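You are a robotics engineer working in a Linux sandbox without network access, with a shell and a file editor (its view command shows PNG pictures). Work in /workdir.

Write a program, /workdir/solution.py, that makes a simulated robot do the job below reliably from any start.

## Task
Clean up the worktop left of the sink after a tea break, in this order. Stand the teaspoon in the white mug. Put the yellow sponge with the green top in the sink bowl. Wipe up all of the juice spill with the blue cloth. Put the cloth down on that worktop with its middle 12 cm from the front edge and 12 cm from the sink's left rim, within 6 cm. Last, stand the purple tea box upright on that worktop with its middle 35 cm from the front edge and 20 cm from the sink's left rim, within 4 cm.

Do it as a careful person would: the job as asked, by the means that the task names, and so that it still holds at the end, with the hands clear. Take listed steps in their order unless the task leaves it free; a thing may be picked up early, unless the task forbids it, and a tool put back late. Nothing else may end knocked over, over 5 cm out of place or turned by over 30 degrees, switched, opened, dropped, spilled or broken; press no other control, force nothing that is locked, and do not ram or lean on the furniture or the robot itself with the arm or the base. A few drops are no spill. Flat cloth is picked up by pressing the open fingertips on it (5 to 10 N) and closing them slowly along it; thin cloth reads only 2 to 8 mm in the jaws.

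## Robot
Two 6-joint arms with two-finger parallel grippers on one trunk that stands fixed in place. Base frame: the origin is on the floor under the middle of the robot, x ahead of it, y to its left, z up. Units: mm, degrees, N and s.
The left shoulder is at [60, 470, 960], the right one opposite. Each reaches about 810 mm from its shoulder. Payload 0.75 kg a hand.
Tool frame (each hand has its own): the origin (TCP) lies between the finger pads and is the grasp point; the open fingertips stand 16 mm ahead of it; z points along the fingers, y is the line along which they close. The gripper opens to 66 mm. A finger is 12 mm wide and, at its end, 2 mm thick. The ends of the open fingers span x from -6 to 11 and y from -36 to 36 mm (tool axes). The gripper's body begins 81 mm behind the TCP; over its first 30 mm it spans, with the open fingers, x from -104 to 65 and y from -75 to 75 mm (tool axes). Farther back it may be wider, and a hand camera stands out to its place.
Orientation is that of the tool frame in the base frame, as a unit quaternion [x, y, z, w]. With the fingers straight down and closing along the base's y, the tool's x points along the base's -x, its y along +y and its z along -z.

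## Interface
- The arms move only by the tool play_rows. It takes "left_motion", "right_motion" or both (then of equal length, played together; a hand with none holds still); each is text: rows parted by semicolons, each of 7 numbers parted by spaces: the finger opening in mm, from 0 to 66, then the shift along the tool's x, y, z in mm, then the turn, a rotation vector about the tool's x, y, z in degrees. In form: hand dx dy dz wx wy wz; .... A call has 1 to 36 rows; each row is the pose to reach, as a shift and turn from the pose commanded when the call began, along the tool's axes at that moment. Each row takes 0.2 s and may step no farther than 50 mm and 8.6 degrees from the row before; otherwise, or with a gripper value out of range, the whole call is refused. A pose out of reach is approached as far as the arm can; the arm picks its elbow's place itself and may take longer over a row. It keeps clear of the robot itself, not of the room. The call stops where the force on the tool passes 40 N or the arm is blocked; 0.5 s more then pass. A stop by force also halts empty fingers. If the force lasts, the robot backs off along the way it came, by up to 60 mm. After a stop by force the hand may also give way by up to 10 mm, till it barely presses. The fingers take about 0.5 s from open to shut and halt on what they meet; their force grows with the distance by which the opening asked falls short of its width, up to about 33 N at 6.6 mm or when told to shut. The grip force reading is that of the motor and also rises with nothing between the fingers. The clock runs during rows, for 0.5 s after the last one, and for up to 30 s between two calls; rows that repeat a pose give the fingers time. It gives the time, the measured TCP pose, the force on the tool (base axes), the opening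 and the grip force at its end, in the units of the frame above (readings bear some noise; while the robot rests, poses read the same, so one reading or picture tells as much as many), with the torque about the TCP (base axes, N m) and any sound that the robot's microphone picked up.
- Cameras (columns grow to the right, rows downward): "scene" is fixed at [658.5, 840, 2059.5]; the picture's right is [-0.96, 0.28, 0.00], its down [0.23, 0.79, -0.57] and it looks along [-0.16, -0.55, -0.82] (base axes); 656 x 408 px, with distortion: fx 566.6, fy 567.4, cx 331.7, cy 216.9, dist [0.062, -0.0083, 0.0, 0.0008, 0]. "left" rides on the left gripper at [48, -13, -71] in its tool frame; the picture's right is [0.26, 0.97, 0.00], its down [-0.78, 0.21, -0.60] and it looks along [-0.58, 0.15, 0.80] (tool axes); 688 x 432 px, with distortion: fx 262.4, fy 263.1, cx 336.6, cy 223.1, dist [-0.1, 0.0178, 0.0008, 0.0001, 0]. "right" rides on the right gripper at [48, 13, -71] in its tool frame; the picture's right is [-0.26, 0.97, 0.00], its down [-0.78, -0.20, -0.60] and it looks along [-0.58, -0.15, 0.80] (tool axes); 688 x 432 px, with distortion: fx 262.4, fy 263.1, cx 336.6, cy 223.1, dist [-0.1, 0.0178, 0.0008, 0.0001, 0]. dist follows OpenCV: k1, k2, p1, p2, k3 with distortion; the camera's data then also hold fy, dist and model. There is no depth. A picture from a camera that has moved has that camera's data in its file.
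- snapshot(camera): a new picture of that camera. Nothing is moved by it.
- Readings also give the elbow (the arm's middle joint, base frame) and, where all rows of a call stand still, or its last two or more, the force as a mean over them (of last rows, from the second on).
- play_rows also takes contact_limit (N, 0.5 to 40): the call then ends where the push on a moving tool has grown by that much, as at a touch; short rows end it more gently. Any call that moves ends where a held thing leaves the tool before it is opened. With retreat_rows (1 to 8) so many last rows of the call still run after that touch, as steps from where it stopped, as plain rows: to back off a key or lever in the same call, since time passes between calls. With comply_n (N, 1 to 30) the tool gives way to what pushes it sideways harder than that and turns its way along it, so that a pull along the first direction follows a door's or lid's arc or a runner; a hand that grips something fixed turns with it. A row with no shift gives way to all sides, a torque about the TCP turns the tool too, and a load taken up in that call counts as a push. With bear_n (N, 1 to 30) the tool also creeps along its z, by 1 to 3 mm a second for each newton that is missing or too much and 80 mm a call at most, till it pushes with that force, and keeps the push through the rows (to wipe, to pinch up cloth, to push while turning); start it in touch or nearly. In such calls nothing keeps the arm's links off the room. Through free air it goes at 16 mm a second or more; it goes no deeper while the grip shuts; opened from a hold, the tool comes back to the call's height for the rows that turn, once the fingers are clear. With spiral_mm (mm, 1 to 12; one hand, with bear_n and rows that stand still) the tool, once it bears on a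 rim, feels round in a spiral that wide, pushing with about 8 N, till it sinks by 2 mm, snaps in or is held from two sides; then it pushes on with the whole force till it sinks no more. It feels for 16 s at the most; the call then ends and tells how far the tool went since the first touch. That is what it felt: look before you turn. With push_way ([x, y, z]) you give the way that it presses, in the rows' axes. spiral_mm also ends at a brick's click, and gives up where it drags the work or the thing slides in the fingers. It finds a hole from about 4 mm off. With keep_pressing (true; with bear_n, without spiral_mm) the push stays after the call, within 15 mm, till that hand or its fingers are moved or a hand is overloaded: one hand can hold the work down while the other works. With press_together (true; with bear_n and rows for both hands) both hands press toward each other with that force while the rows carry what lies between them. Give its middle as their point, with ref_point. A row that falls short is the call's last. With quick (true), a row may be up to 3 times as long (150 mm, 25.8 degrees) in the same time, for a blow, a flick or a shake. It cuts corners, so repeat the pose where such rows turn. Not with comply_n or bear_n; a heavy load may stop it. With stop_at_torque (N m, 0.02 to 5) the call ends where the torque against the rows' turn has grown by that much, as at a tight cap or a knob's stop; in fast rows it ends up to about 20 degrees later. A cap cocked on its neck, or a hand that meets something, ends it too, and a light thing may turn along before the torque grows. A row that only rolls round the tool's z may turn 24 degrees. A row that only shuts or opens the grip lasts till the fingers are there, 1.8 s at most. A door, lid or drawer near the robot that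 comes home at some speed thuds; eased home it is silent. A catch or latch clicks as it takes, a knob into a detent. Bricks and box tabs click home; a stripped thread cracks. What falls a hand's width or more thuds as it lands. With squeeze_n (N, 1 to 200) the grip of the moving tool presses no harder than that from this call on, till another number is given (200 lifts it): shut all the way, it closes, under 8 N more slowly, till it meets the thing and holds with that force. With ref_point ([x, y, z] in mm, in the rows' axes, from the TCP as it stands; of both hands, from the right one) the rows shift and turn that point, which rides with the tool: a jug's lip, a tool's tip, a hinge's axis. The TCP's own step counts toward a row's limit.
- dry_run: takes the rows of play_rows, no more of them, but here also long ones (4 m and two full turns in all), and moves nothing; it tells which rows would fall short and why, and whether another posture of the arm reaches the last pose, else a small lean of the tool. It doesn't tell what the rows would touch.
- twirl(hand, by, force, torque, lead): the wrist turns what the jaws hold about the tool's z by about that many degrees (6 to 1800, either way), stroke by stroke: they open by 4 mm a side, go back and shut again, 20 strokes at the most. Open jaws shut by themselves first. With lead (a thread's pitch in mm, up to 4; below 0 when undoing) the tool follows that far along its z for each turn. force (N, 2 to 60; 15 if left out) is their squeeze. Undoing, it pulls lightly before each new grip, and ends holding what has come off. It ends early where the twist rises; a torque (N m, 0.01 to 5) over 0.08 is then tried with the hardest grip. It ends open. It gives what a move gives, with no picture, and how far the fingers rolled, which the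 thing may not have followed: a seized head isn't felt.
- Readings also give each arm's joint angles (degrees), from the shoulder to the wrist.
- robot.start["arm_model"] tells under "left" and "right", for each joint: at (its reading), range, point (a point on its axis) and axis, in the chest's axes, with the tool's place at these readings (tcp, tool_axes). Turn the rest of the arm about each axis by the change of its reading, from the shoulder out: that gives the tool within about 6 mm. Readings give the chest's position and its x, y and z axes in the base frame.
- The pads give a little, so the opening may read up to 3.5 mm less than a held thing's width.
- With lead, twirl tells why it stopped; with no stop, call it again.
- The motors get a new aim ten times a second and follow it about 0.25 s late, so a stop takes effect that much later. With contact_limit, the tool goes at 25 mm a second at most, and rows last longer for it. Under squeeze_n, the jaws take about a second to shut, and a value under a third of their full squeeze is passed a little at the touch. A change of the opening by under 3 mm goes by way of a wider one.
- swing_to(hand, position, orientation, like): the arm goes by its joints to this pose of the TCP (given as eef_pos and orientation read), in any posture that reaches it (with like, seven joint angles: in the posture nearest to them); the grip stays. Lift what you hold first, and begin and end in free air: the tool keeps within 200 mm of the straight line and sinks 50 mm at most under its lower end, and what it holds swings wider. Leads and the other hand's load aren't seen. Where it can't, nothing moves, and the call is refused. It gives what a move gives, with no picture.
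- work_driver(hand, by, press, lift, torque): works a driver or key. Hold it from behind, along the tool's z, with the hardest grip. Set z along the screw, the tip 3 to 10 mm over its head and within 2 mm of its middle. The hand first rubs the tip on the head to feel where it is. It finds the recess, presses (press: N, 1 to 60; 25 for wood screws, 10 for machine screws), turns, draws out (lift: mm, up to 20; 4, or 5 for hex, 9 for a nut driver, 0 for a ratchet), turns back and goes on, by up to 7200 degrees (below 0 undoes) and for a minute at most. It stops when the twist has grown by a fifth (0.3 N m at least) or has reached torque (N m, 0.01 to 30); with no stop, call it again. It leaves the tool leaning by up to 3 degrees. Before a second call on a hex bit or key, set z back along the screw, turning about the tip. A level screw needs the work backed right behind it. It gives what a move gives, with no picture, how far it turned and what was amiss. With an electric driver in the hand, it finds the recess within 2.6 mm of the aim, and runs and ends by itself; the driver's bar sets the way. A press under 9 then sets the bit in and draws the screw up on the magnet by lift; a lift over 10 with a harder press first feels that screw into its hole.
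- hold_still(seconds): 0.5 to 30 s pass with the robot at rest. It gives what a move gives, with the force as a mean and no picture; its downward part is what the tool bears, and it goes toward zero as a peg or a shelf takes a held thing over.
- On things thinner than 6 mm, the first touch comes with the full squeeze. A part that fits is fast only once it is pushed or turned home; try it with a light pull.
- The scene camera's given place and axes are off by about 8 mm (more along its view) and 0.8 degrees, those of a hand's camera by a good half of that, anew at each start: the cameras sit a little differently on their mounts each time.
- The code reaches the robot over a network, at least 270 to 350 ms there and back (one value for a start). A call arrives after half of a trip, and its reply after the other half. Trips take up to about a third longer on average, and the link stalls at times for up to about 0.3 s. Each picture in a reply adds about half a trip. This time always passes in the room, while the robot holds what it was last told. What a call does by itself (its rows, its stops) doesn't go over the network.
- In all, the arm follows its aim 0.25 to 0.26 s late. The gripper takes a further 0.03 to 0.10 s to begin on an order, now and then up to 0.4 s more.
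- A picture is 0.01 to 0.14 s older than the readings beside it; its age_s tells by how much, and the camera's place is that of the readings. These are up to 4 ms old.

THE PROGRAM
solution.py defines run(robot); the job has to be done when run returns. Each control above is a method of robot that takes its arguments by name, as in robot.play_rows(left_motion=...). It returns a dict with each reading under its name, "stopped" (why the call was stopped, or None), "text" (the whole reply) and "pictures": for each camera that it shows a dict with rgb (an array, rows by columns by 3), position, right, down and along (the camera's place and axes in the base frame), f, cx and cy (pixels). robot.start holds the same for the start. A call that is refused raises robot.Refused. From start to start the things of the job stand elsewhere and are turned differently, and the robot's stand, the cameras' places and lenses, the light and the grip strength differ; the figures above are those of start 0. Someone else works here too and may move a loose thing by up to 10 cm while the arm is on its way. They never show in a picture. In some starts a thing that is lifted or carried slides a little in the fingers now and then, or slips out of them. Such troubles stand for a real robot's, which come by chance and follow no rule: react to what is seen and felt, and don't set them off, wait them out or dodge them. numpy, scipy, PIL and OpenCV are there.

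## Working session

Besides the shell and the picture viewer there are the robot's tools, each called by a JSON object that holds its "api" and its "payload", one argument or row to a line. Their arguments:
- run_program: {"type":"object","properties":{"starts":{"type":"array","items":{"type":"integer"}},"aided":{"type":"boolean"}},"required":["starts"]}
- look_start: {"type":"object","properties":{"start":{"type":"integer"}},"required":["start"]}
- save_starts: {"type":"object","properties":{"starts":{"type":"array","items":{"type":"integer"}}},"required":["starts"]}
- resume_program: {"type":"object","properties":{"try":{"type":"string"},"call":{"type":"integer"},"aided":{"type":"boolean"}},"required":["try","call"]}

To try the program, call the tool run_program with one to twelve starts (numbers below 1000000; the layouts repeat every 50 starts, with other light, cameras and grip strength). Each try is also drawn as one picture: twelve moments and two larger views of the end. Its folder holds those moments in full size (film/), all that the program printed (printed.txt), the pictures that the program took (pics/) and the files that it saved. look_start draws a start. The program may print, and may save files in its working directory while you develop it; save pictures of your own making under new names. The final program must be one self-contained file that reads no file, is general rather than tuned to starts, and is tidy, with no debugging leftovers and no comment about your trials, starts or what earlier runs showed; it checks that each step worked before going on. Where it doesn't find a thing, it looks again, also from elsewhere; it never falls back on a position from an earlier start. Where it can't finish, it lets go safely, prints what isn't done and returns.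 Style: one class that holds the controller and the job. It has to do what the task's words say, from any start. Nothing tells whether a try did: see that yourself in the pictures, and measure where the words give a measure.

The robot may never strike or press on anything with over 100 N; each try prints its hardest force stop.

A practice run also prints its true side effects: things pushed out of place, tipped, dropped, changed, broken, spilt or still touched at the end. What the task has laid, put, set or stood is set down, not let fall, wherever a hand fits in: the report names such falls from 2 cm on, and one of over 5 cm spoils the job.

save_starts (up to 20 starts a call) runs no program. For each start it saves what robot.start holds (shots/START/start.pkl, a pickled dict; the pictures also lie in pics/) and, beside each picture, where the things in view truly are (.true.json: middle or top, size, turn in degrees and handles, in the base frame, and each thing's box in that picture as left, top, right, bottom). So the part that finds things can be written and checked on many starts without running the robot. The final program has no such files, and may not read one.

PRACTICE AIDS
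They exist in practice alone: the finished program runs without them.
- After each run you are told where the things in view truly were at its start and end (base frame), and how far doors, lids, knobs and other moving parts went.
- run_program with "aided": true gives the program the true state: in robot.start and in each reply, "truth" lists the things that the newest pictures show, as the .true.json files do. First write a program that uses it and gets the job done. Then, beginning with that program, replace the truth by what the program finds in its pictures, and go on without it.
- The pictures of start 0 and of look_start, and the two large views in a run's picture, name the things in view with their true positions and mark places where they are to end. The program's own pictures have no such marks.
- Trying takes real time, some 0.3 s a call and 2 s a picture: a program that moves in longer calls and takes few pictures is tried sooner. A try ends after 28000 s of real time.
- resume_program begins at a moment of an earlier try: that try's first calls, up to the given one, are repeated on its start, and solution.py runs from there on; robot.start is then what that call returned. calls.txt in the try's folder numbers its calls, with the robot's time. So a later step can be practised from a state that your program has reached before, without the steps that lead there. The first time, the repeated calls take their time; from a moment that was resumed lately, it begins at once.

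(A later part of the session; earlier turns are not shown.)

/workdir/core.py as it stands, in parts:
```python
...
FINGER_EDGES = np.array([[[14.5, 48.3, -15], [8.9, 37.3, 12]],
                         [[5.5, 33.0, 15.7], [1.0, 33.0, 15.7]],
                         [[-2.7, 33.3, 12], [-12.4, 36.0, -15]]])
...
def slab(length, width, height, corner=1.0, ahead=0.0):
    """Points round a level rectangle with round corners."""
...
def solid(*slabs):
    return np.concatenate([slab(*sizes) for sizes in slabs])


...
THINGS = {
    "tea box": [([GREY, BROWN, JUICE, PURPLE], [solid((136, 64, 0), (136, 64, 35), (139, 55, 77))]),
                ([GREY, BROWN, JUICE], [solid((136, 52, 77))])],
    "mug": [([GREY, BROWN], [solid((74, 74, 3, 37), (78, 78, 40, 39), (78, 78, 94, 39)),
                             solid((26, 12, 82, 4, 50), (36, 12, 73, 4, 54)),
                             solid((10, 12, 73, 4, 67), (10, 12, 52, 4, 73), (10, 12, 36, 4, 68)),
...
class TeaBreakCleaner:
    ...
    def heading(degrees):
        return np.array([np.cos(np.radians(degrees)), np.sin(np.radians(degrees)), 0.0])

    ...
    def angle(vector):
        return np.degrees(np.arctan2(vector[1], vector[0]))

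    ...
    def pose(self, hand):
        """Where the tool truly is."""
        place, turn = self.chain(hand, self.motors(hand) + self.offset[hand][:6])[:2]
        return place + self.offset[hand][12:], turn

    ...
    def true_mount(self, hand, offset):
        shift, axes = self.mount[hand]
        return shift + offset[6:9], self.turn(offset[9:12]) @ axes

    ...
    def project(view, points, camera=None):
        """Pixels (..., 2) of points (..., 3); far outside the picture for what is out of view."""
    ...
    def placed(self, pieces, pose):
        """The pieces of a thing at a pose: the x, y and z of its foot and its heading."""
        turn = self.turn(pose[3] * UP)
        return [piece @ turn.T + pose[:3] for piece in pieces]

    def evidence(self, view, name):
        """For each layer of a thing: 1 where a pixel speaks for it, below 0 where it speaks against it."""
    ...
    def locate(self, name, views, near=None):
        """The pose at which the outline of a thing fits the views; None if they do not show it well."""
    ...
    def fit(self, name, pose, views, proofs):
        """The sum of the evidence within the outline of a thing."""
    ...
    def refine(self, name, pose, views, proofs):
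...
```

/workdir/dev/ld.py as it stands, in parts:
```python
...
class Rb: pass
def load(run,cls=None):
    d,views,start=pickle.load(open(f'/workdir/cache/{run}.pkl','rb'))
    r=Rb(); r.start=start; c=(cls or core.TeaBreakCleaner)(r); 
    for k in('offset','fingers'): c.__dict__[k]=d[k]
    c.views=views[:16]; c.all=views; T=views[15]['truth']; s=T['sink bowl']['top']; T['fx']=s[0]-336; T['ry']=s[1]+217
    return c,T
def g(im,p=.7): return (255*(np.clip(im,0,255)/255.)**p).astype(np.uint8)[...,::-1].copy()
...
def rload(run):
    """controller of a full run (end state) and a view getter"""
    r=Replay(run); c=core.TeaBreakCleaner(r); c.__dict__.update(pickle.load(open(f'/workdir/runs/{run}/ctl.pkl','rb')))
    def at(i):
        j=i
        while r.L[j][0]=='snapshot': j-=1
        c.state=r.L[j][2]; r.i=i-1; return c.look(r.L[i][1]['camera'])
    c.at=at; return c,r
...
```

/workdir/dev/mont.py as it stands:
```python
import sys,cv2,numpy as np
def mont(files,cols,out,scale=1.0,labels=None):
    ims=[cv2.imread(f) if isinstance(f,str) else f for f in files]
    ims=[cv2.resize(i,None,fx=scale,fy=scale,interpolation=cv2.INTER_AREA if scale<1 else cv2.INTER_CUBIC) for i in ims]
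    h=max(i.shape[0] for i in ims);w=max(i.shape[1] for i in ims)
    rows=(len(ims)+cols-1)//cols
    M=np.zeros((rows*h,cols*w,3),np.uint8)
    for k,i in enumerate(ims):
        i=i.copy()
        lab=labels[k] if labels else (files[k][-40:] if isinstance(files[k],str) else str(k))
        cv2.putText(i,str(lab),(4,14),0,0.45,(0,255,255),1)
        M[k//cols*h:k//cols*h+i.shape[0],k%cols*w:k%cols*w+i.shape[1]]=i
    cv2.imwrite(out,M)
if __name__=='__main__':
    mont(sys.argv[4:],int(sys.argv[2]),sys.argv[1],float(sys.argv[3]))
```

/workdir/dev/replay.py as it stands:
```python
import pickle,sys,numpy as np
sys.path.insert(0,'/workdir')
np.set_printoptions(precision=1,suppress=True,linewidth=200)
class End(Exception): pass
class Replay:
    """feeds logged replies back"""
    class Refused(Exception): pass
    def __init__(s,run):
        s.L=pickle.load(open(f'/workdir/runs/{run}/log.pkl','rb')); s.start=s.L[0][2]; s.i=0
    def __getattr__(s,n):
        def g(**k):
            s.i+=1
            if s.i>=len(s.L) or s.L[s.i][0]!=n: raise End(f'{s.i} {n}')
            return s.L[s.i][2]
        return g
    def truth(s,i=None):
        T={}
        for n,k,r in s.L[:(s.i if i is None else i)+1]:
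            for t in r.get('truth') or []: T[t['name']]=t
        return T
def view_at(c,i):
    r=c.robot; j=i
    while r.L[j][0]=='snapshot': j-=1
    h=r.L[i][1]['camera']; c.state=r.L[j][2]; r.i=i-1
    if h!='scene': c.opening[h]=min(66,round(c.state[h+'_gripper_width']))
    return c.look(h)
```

```bash
cd /workdir/dev && cat > lat.py <<'E'
# lateral place of thing in tool frame before grip relative to held (+ = thing was to tool +y)
from ld import *
for run in sys.argv[1:]:
    c,r=rload(run); o=[]; H=[]; T={}
    for i,(n,k,x) in enumerate(r.L):
        for t in x.get('truth') or []: T[t['name']]=t
        if n!='play_rows': continue
        h='left' if 'left_motion' in k else 'right'; c.state=x; p,R=c.pose(h); H.append((i,h,p,R,dict(T),k,x[h+'_gripper_width']))
    for j,(i,h,p,R,T,k,w) in enumerate(H[:-1]):
        if k.get('squeeze_n',200)<100:
            nm='tea box' if p[2]>895 else 'sponge'
            y=lambda e:(np.array(e[4][nm]['centre'])-e[2])[:2]@e[3][:2,1]
            yaw=lambda e:(e[4][nm].get('yaw',0)-c.angle(e[3][:,1]))%180-90
            o.append('%d %s %s held %.1f'%(i,nm[:5],np.array([y(e)-y(H[j+1]) for e in H[j-4:j+1]]),y(H[j+1]))+(' yaw %.0f: %.1f>%.1f'%(T[nm]['yaw'],yaw(H[j-2]),yaw(H[j+1])) if nm!='sponge' else ''))
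    print(run,'; '.join(o))
E
python3 lat.py 013_start0 014_start{1,2,3,4,5,6}; python3 - <<'E'
from ld import *
c,r=rload('014_start6')
for i in (240,241,243,244,246,286,288,289,290):
    c.state=r.L[i][2]; p,R=c.pose('left'); t=r.truth(i)['tea box']; print(i,t['centre'],t['yaw'],p,(np.array(t['centre'])-p)[:2]@R[:2,1],R[2,1])
E
```

```text
013_start0 72 spong [ 0.3 -2.8 -0.9 -1.2 -0.3] held -5.3
014_start1 73 spong [ 1.9  1.1  1.2 -1.4 -0.7] held -1.9; 135 tea b [-1.8 -0.4 -0.9 -0.6 -0.4] held 1.6 yaw 89: 0.1>0.0
014_start2 116 spong [0.9 1.2 1.2 0.1 0.2] held -5.3; 192 tea b [ 1.3 -1.2 -1.3 -1.5  0.5] held 5.7 yaw 95: -0.2>-0.2; 257 tea b [-3.   0.2 -0.2 -2.3  0.3] held 3.2 yaw 146: -0.7>-0.4
014_start3 246 tea b [-2.2 -1.6 -0.3  0.6 -0.7] held -6.7 yaw -93: -1.1>-1.3; 304 tea b [-0.3 -1.3 -1.4 -0.6  0.4] held -0.5 yaw 143: -1.1>-0.3
014_start4 73 spong [-1.2 -0.2  0.1 -1.  -0.2] held -3.1; 132 tea b [-0.8 -1.9 -0.5 -0.9  0.3] held 2.8 yaw -68: -1.5>-1.8
014_start5 68 spong [-1.1  0.9  0.2 -1.  -0.7] held 3.7; 130 tea b [-1.1 -0.9  2.3  2.3  0.3] held -2.4 yaw 111: -0.5>0.6
014_start6 129 spong [11.4 -0.   1.   1.   0.5] held 3.2; 289 tea b [ 3.5 -2.  -1.8 -0.8  0.5] held -3.0 yaw -77: -0.8>-0.7
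240 [319.0, 216.0, 889.0] -78.0 [327.2 207.1 957.9] -5.757027841950235 0.0003641458520669629
241 [319.0, 216.0, 889.0] -78.0 [327.7 206.1 958.5] -6.053399509874315 -0.0017889445560437976
243 [319.0, 216.0, 889.0] -78.0 [328.2 203.7 958.7] -6.002299882660129 0.002364615110328172
244 [322.0, 210.0, 889.0] -78.0 [332.  199.4 948.4] -6.668382465733342 0.0023488537438856906
246 [323.0, 210.0, 889.0] -78.0 [ 333.5  198.6 1015.9] -7.066061384400316 0.0016172542659857747
286 [323.0, 210.0, 889.0] -78.0 [330.4 199.3 956.1] -4.83300334544892 -0.0014226245946955373
288 [323.0, 210.0, 889.0] -78.0 [329.6 198.7 924.8] -3.880624797791515 -0.000646880086663257
289 [324.0, 210.0, 889.0] -77.0 [329.5 197.8 924.5] -2.5589224987558197 0.004438938800365717
290 [322.0, 212.0, 920.0] -78.0 [327.9 199.4 955.8] -3.0454966128399876 -0.007883657228004347
```

```bash
cd /workdir/dev && cat > boxfit.py <<'E'
from ld import *
from core import solid,slab,THINGS
S=[]
for s,gi in((1,135),(2,192),(2,257),(3,246),(3,304),(4,132),(5,130),(6,289)):
    c,r=rload(f'014_start{s}'); c.places={}
    c.state=r.L[gi+1][2]; p,R=c.pose('left'); t=r.truth(gi+1)['tea box']; y=R[:,1]*[1,1,0]; held=(np.array(t['centre'])-p)@y; dy=(t['yaw']-c.angle(y))%180-90
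    sn=[i for i in range(gi-9,gi) if r.L[i][0]=='snapshot'][-2:]
    for pair in [sn]+([[239,242]] if s==6 else []):
        t=r.truth(pair[0])['tea box']; ref=np.r_[(np.array(t['centre'])-held*y)[:2],850,t['yaw']-dy]
        V=[c.at(i) for i in pair]; f=c.locate('tea box',V[:1],ref); u=c.heading(ref[3]); ref[:3]+=u*((f-ref)[:3]@u)
        S.append((c,V,ref,y,s))
    c.robot=None; c.at=None
pickle.dump(S,open('/workdir/cache/box.pk','wb'))
ims=[]
for c,V,ref,y,s in S[:9:2]+S[3:4]:
    for v in V:
        im=g(v['rgb'])
        for z,w,col in((0,62,(0,255,0)),(77,62,(0,255,0)),(77,52,(0,0,255))):
            px=c.project(v,c.placed([slab(138,w,z)],ref)[0]); px=px[px[:,0]>-5e3]; cv2.polylines(im,[np.int32(px)],True,col,1)
        ims.append(im[:260,180:600])
mont(ims,4,'/workdir/v/a.jpg',1,[f'{x[4]} {x[2][3]-x[0].angle(x[3]):.0f}' for x in S[:9:2]+S[3:4] for _ in (0,1)])
E
python3 boxfit.py
```

```text
(no output)
```

View /workdir/v/a.jpg

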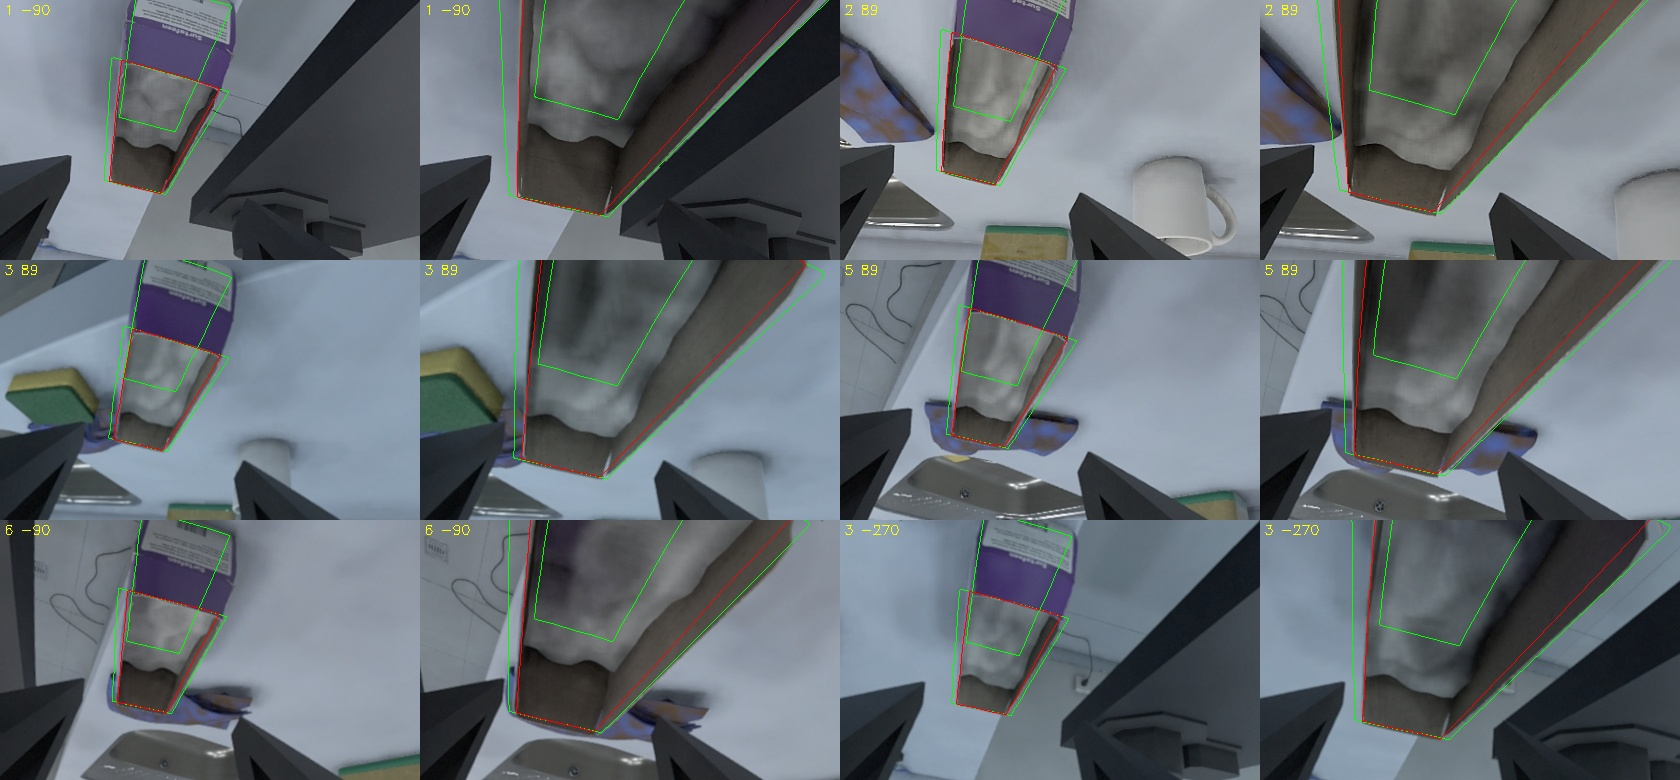

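```bash
cd /workdir/dev && python3 - <<'E'
from ld import *
from core import *
ims=[];N=[]
for run,ids in(('014_start3',(100,249,243)),('014_start5',(48,66)),('014_start4',(135,)),('015_start5',(64,)),('015_start10',(46,))):
    c,r=rload(run)
    for i in ids:
        v=c.at(i); im=cv2.resize(g(v['rgb'],.5),None,fx=2,fy=2); cam=c.true_mount(v['hand'],c.offset[v['hand']]); w=v['opening']/2
        for sg in(1,-1):
            for e in FINGER_EDGES:
                px=c.project(v,(e+[0,w-33,0])*[1,sg,1],cam); cv2.polylines(im,[np.int32(px*2+1)],False,(0,0,255),1)
        px=c.project(v,np.array([[-20,0,16],[40,0,16.]]),cam); cv2.polylines(im,[np.int32(px*2+1)],False,(0,255,0),1)
        ims.append(im[180:540,420:1000]); N.append(f'{run[9:]}:{i} w{2*w} {c.offset[v["hand"]][6:9].round(1)}')
mont(ims,3,'/workdir/v/a.jpg',1,N)
E
```

```text
(no output)
```

View /workdir/v/a.jpg

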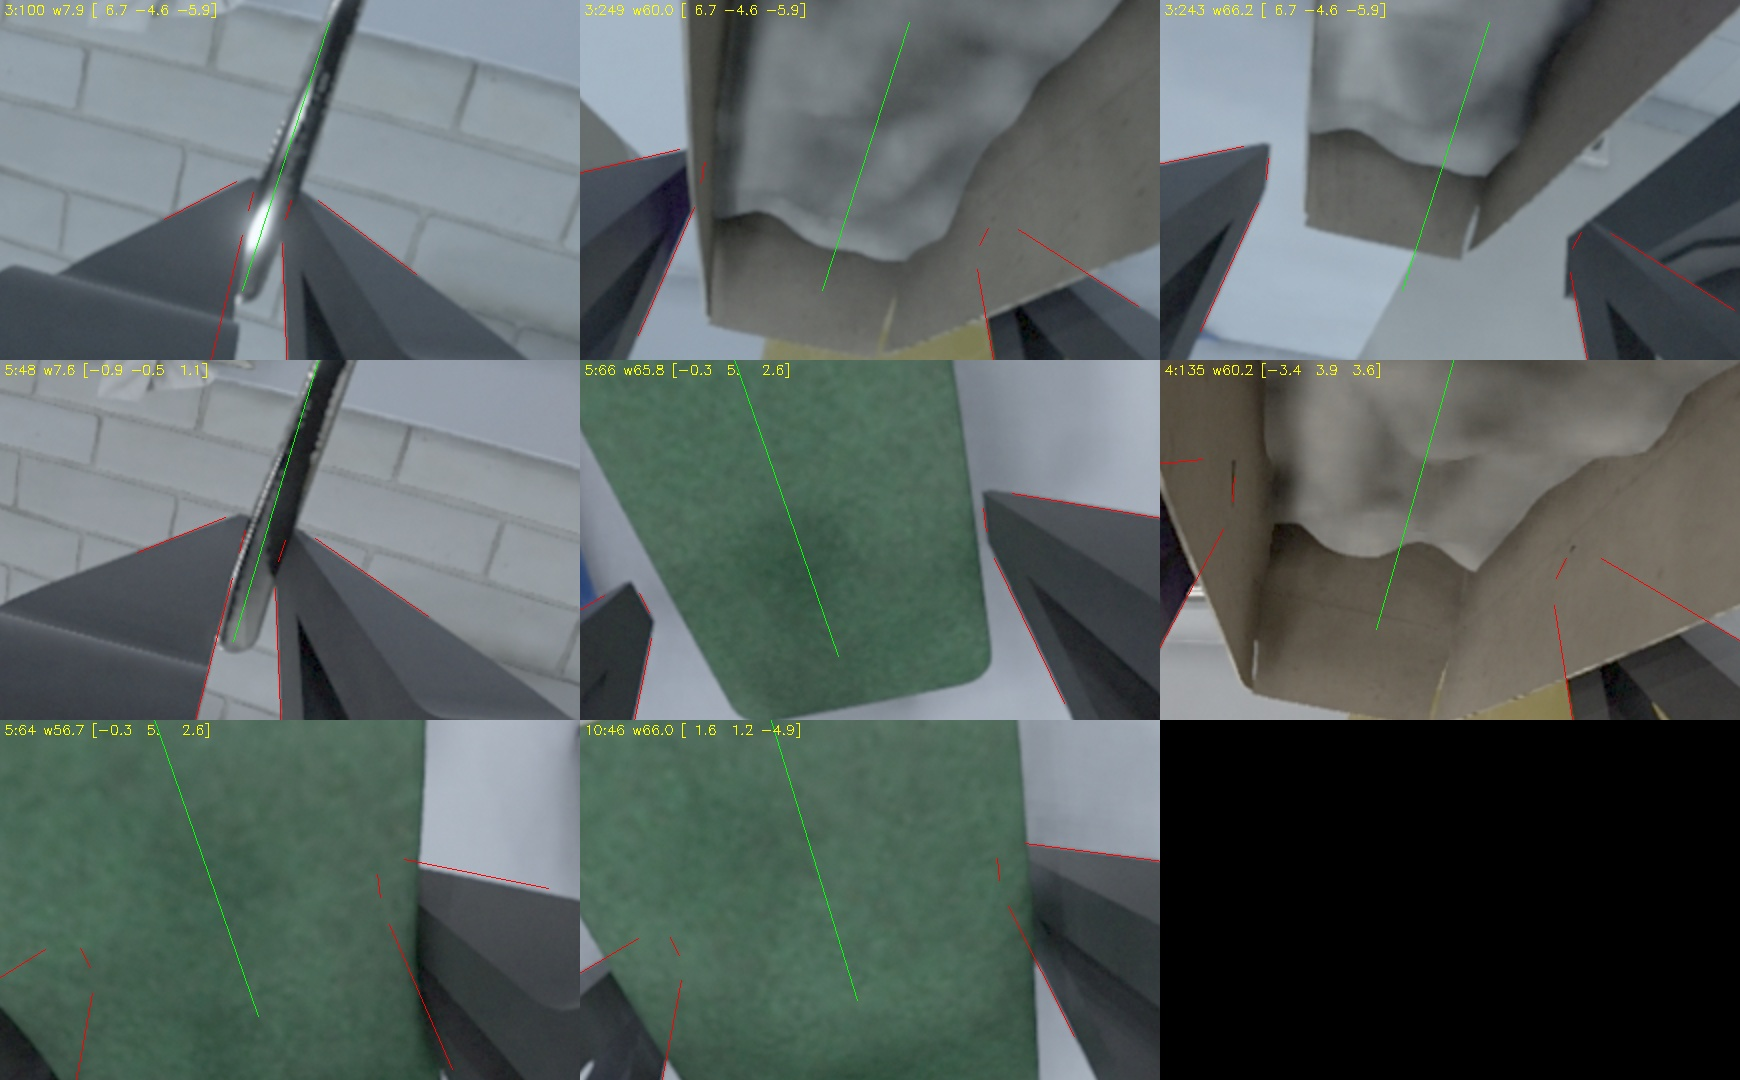

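```bash
cd /workdir/dev && python3 - <<'E'
from ld import *
from core import *
S=pickle.load(open('/workdir/cache/box.pk','rb')); n='tea box'
for w1,w2,l in((55,52,136),(56,54,137),(57,55,138)):
    THINGS[n][0][1][0]=solid((136,64,0),(136,64,35),(139,w1,77)); THINGS[n][1][1][0]=solid((l,w2,77)); E=[]
    for c,V,ref,y,s in S:
        P=[c.evidence(v,n) for v in V]; f=c.locate(n,V[:1],ref); cl=c.refine(n,f,V[1:],P[1:]); both=c.refine(n,f,V,P)
        la=max((f+np.r_[d*y,0] for d in np.arange(-8,8.1,.5)),key=lambda p:c.fit(n,p,V[1:],P[1:]))
        E.append([(p-ref)[:3]@y for p in(f,cl,la,both)]+[(p[3]-ref[3]+90)%180-90 for p in(f,cl)])
    print(w1,w2); print(np.array(E).T)
E
```

```text
55 52
[[ 0.7  0.5  1.3  1.1  1.   0.9  1.   1.5  3.4]
 [ 0.7  1.1  1.4  0.6  1.5  0.4 -1.5  1.5  3.3]
 [ 0.7  2.   3.3  0.6  2.5  1.4  3.   4.   5.4]
 [ 0.7  0.5  1.8  0.6  1.5  0.9 -1.   3.5  2.3]
 [ 0.  -0.2  0.6 -0.3  0.7 -0.3  1.1  0.3  1.3]
 [ 0.  -2.2 -2.4 -0.3 -0.8 -2.3 -3.9 -2.7 -2.7]]
56 54
[[ 0.7 -0.   0.8  1.2  1.   0.4  1.   1.5  2.4]
 [ 1.2  0.   2.   0.7  1.   0.2  1.1  3.6  2.4]
 [ 1.2  1.5  2.8  0.7  1.5  0.9  2.5  3.   4.4]
 [ 1.2  0.   1.4  1.2  1.   0.4  0.5  2.5  2.4]
 [ 0.  -0.7  0.1 -0.3  0.7 -0.8  1.1  0.3 -0.2]
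 [ 0.5 -3.2 -1.4 -0.8  0.2 -1.3 -1.4  0.3 -2.7]]
57 55
[[ 1.7 -0.   1.3  2.2  1.   0.4  1.   2.2  2.5]
 [ 1.3  0.6  1.4  1.2  1.   0.3  0.1  2.7  2.5]
 [ 1.2  1.   2.3  1.2  1.   0.9  2.   3.2  4. ]
 [ 1.2  0.5  1.8  1.2  1.   0.4  1.   1.7  2.5]
 [ 0.5 -0.7  0.1  0.2  0.7 -0.8  1.1  1.3  0.3]
 [ 0.5 -1.7 -1.4 -0.3  0.2 -0.8 -1.4  0.8 -1.7]]
```

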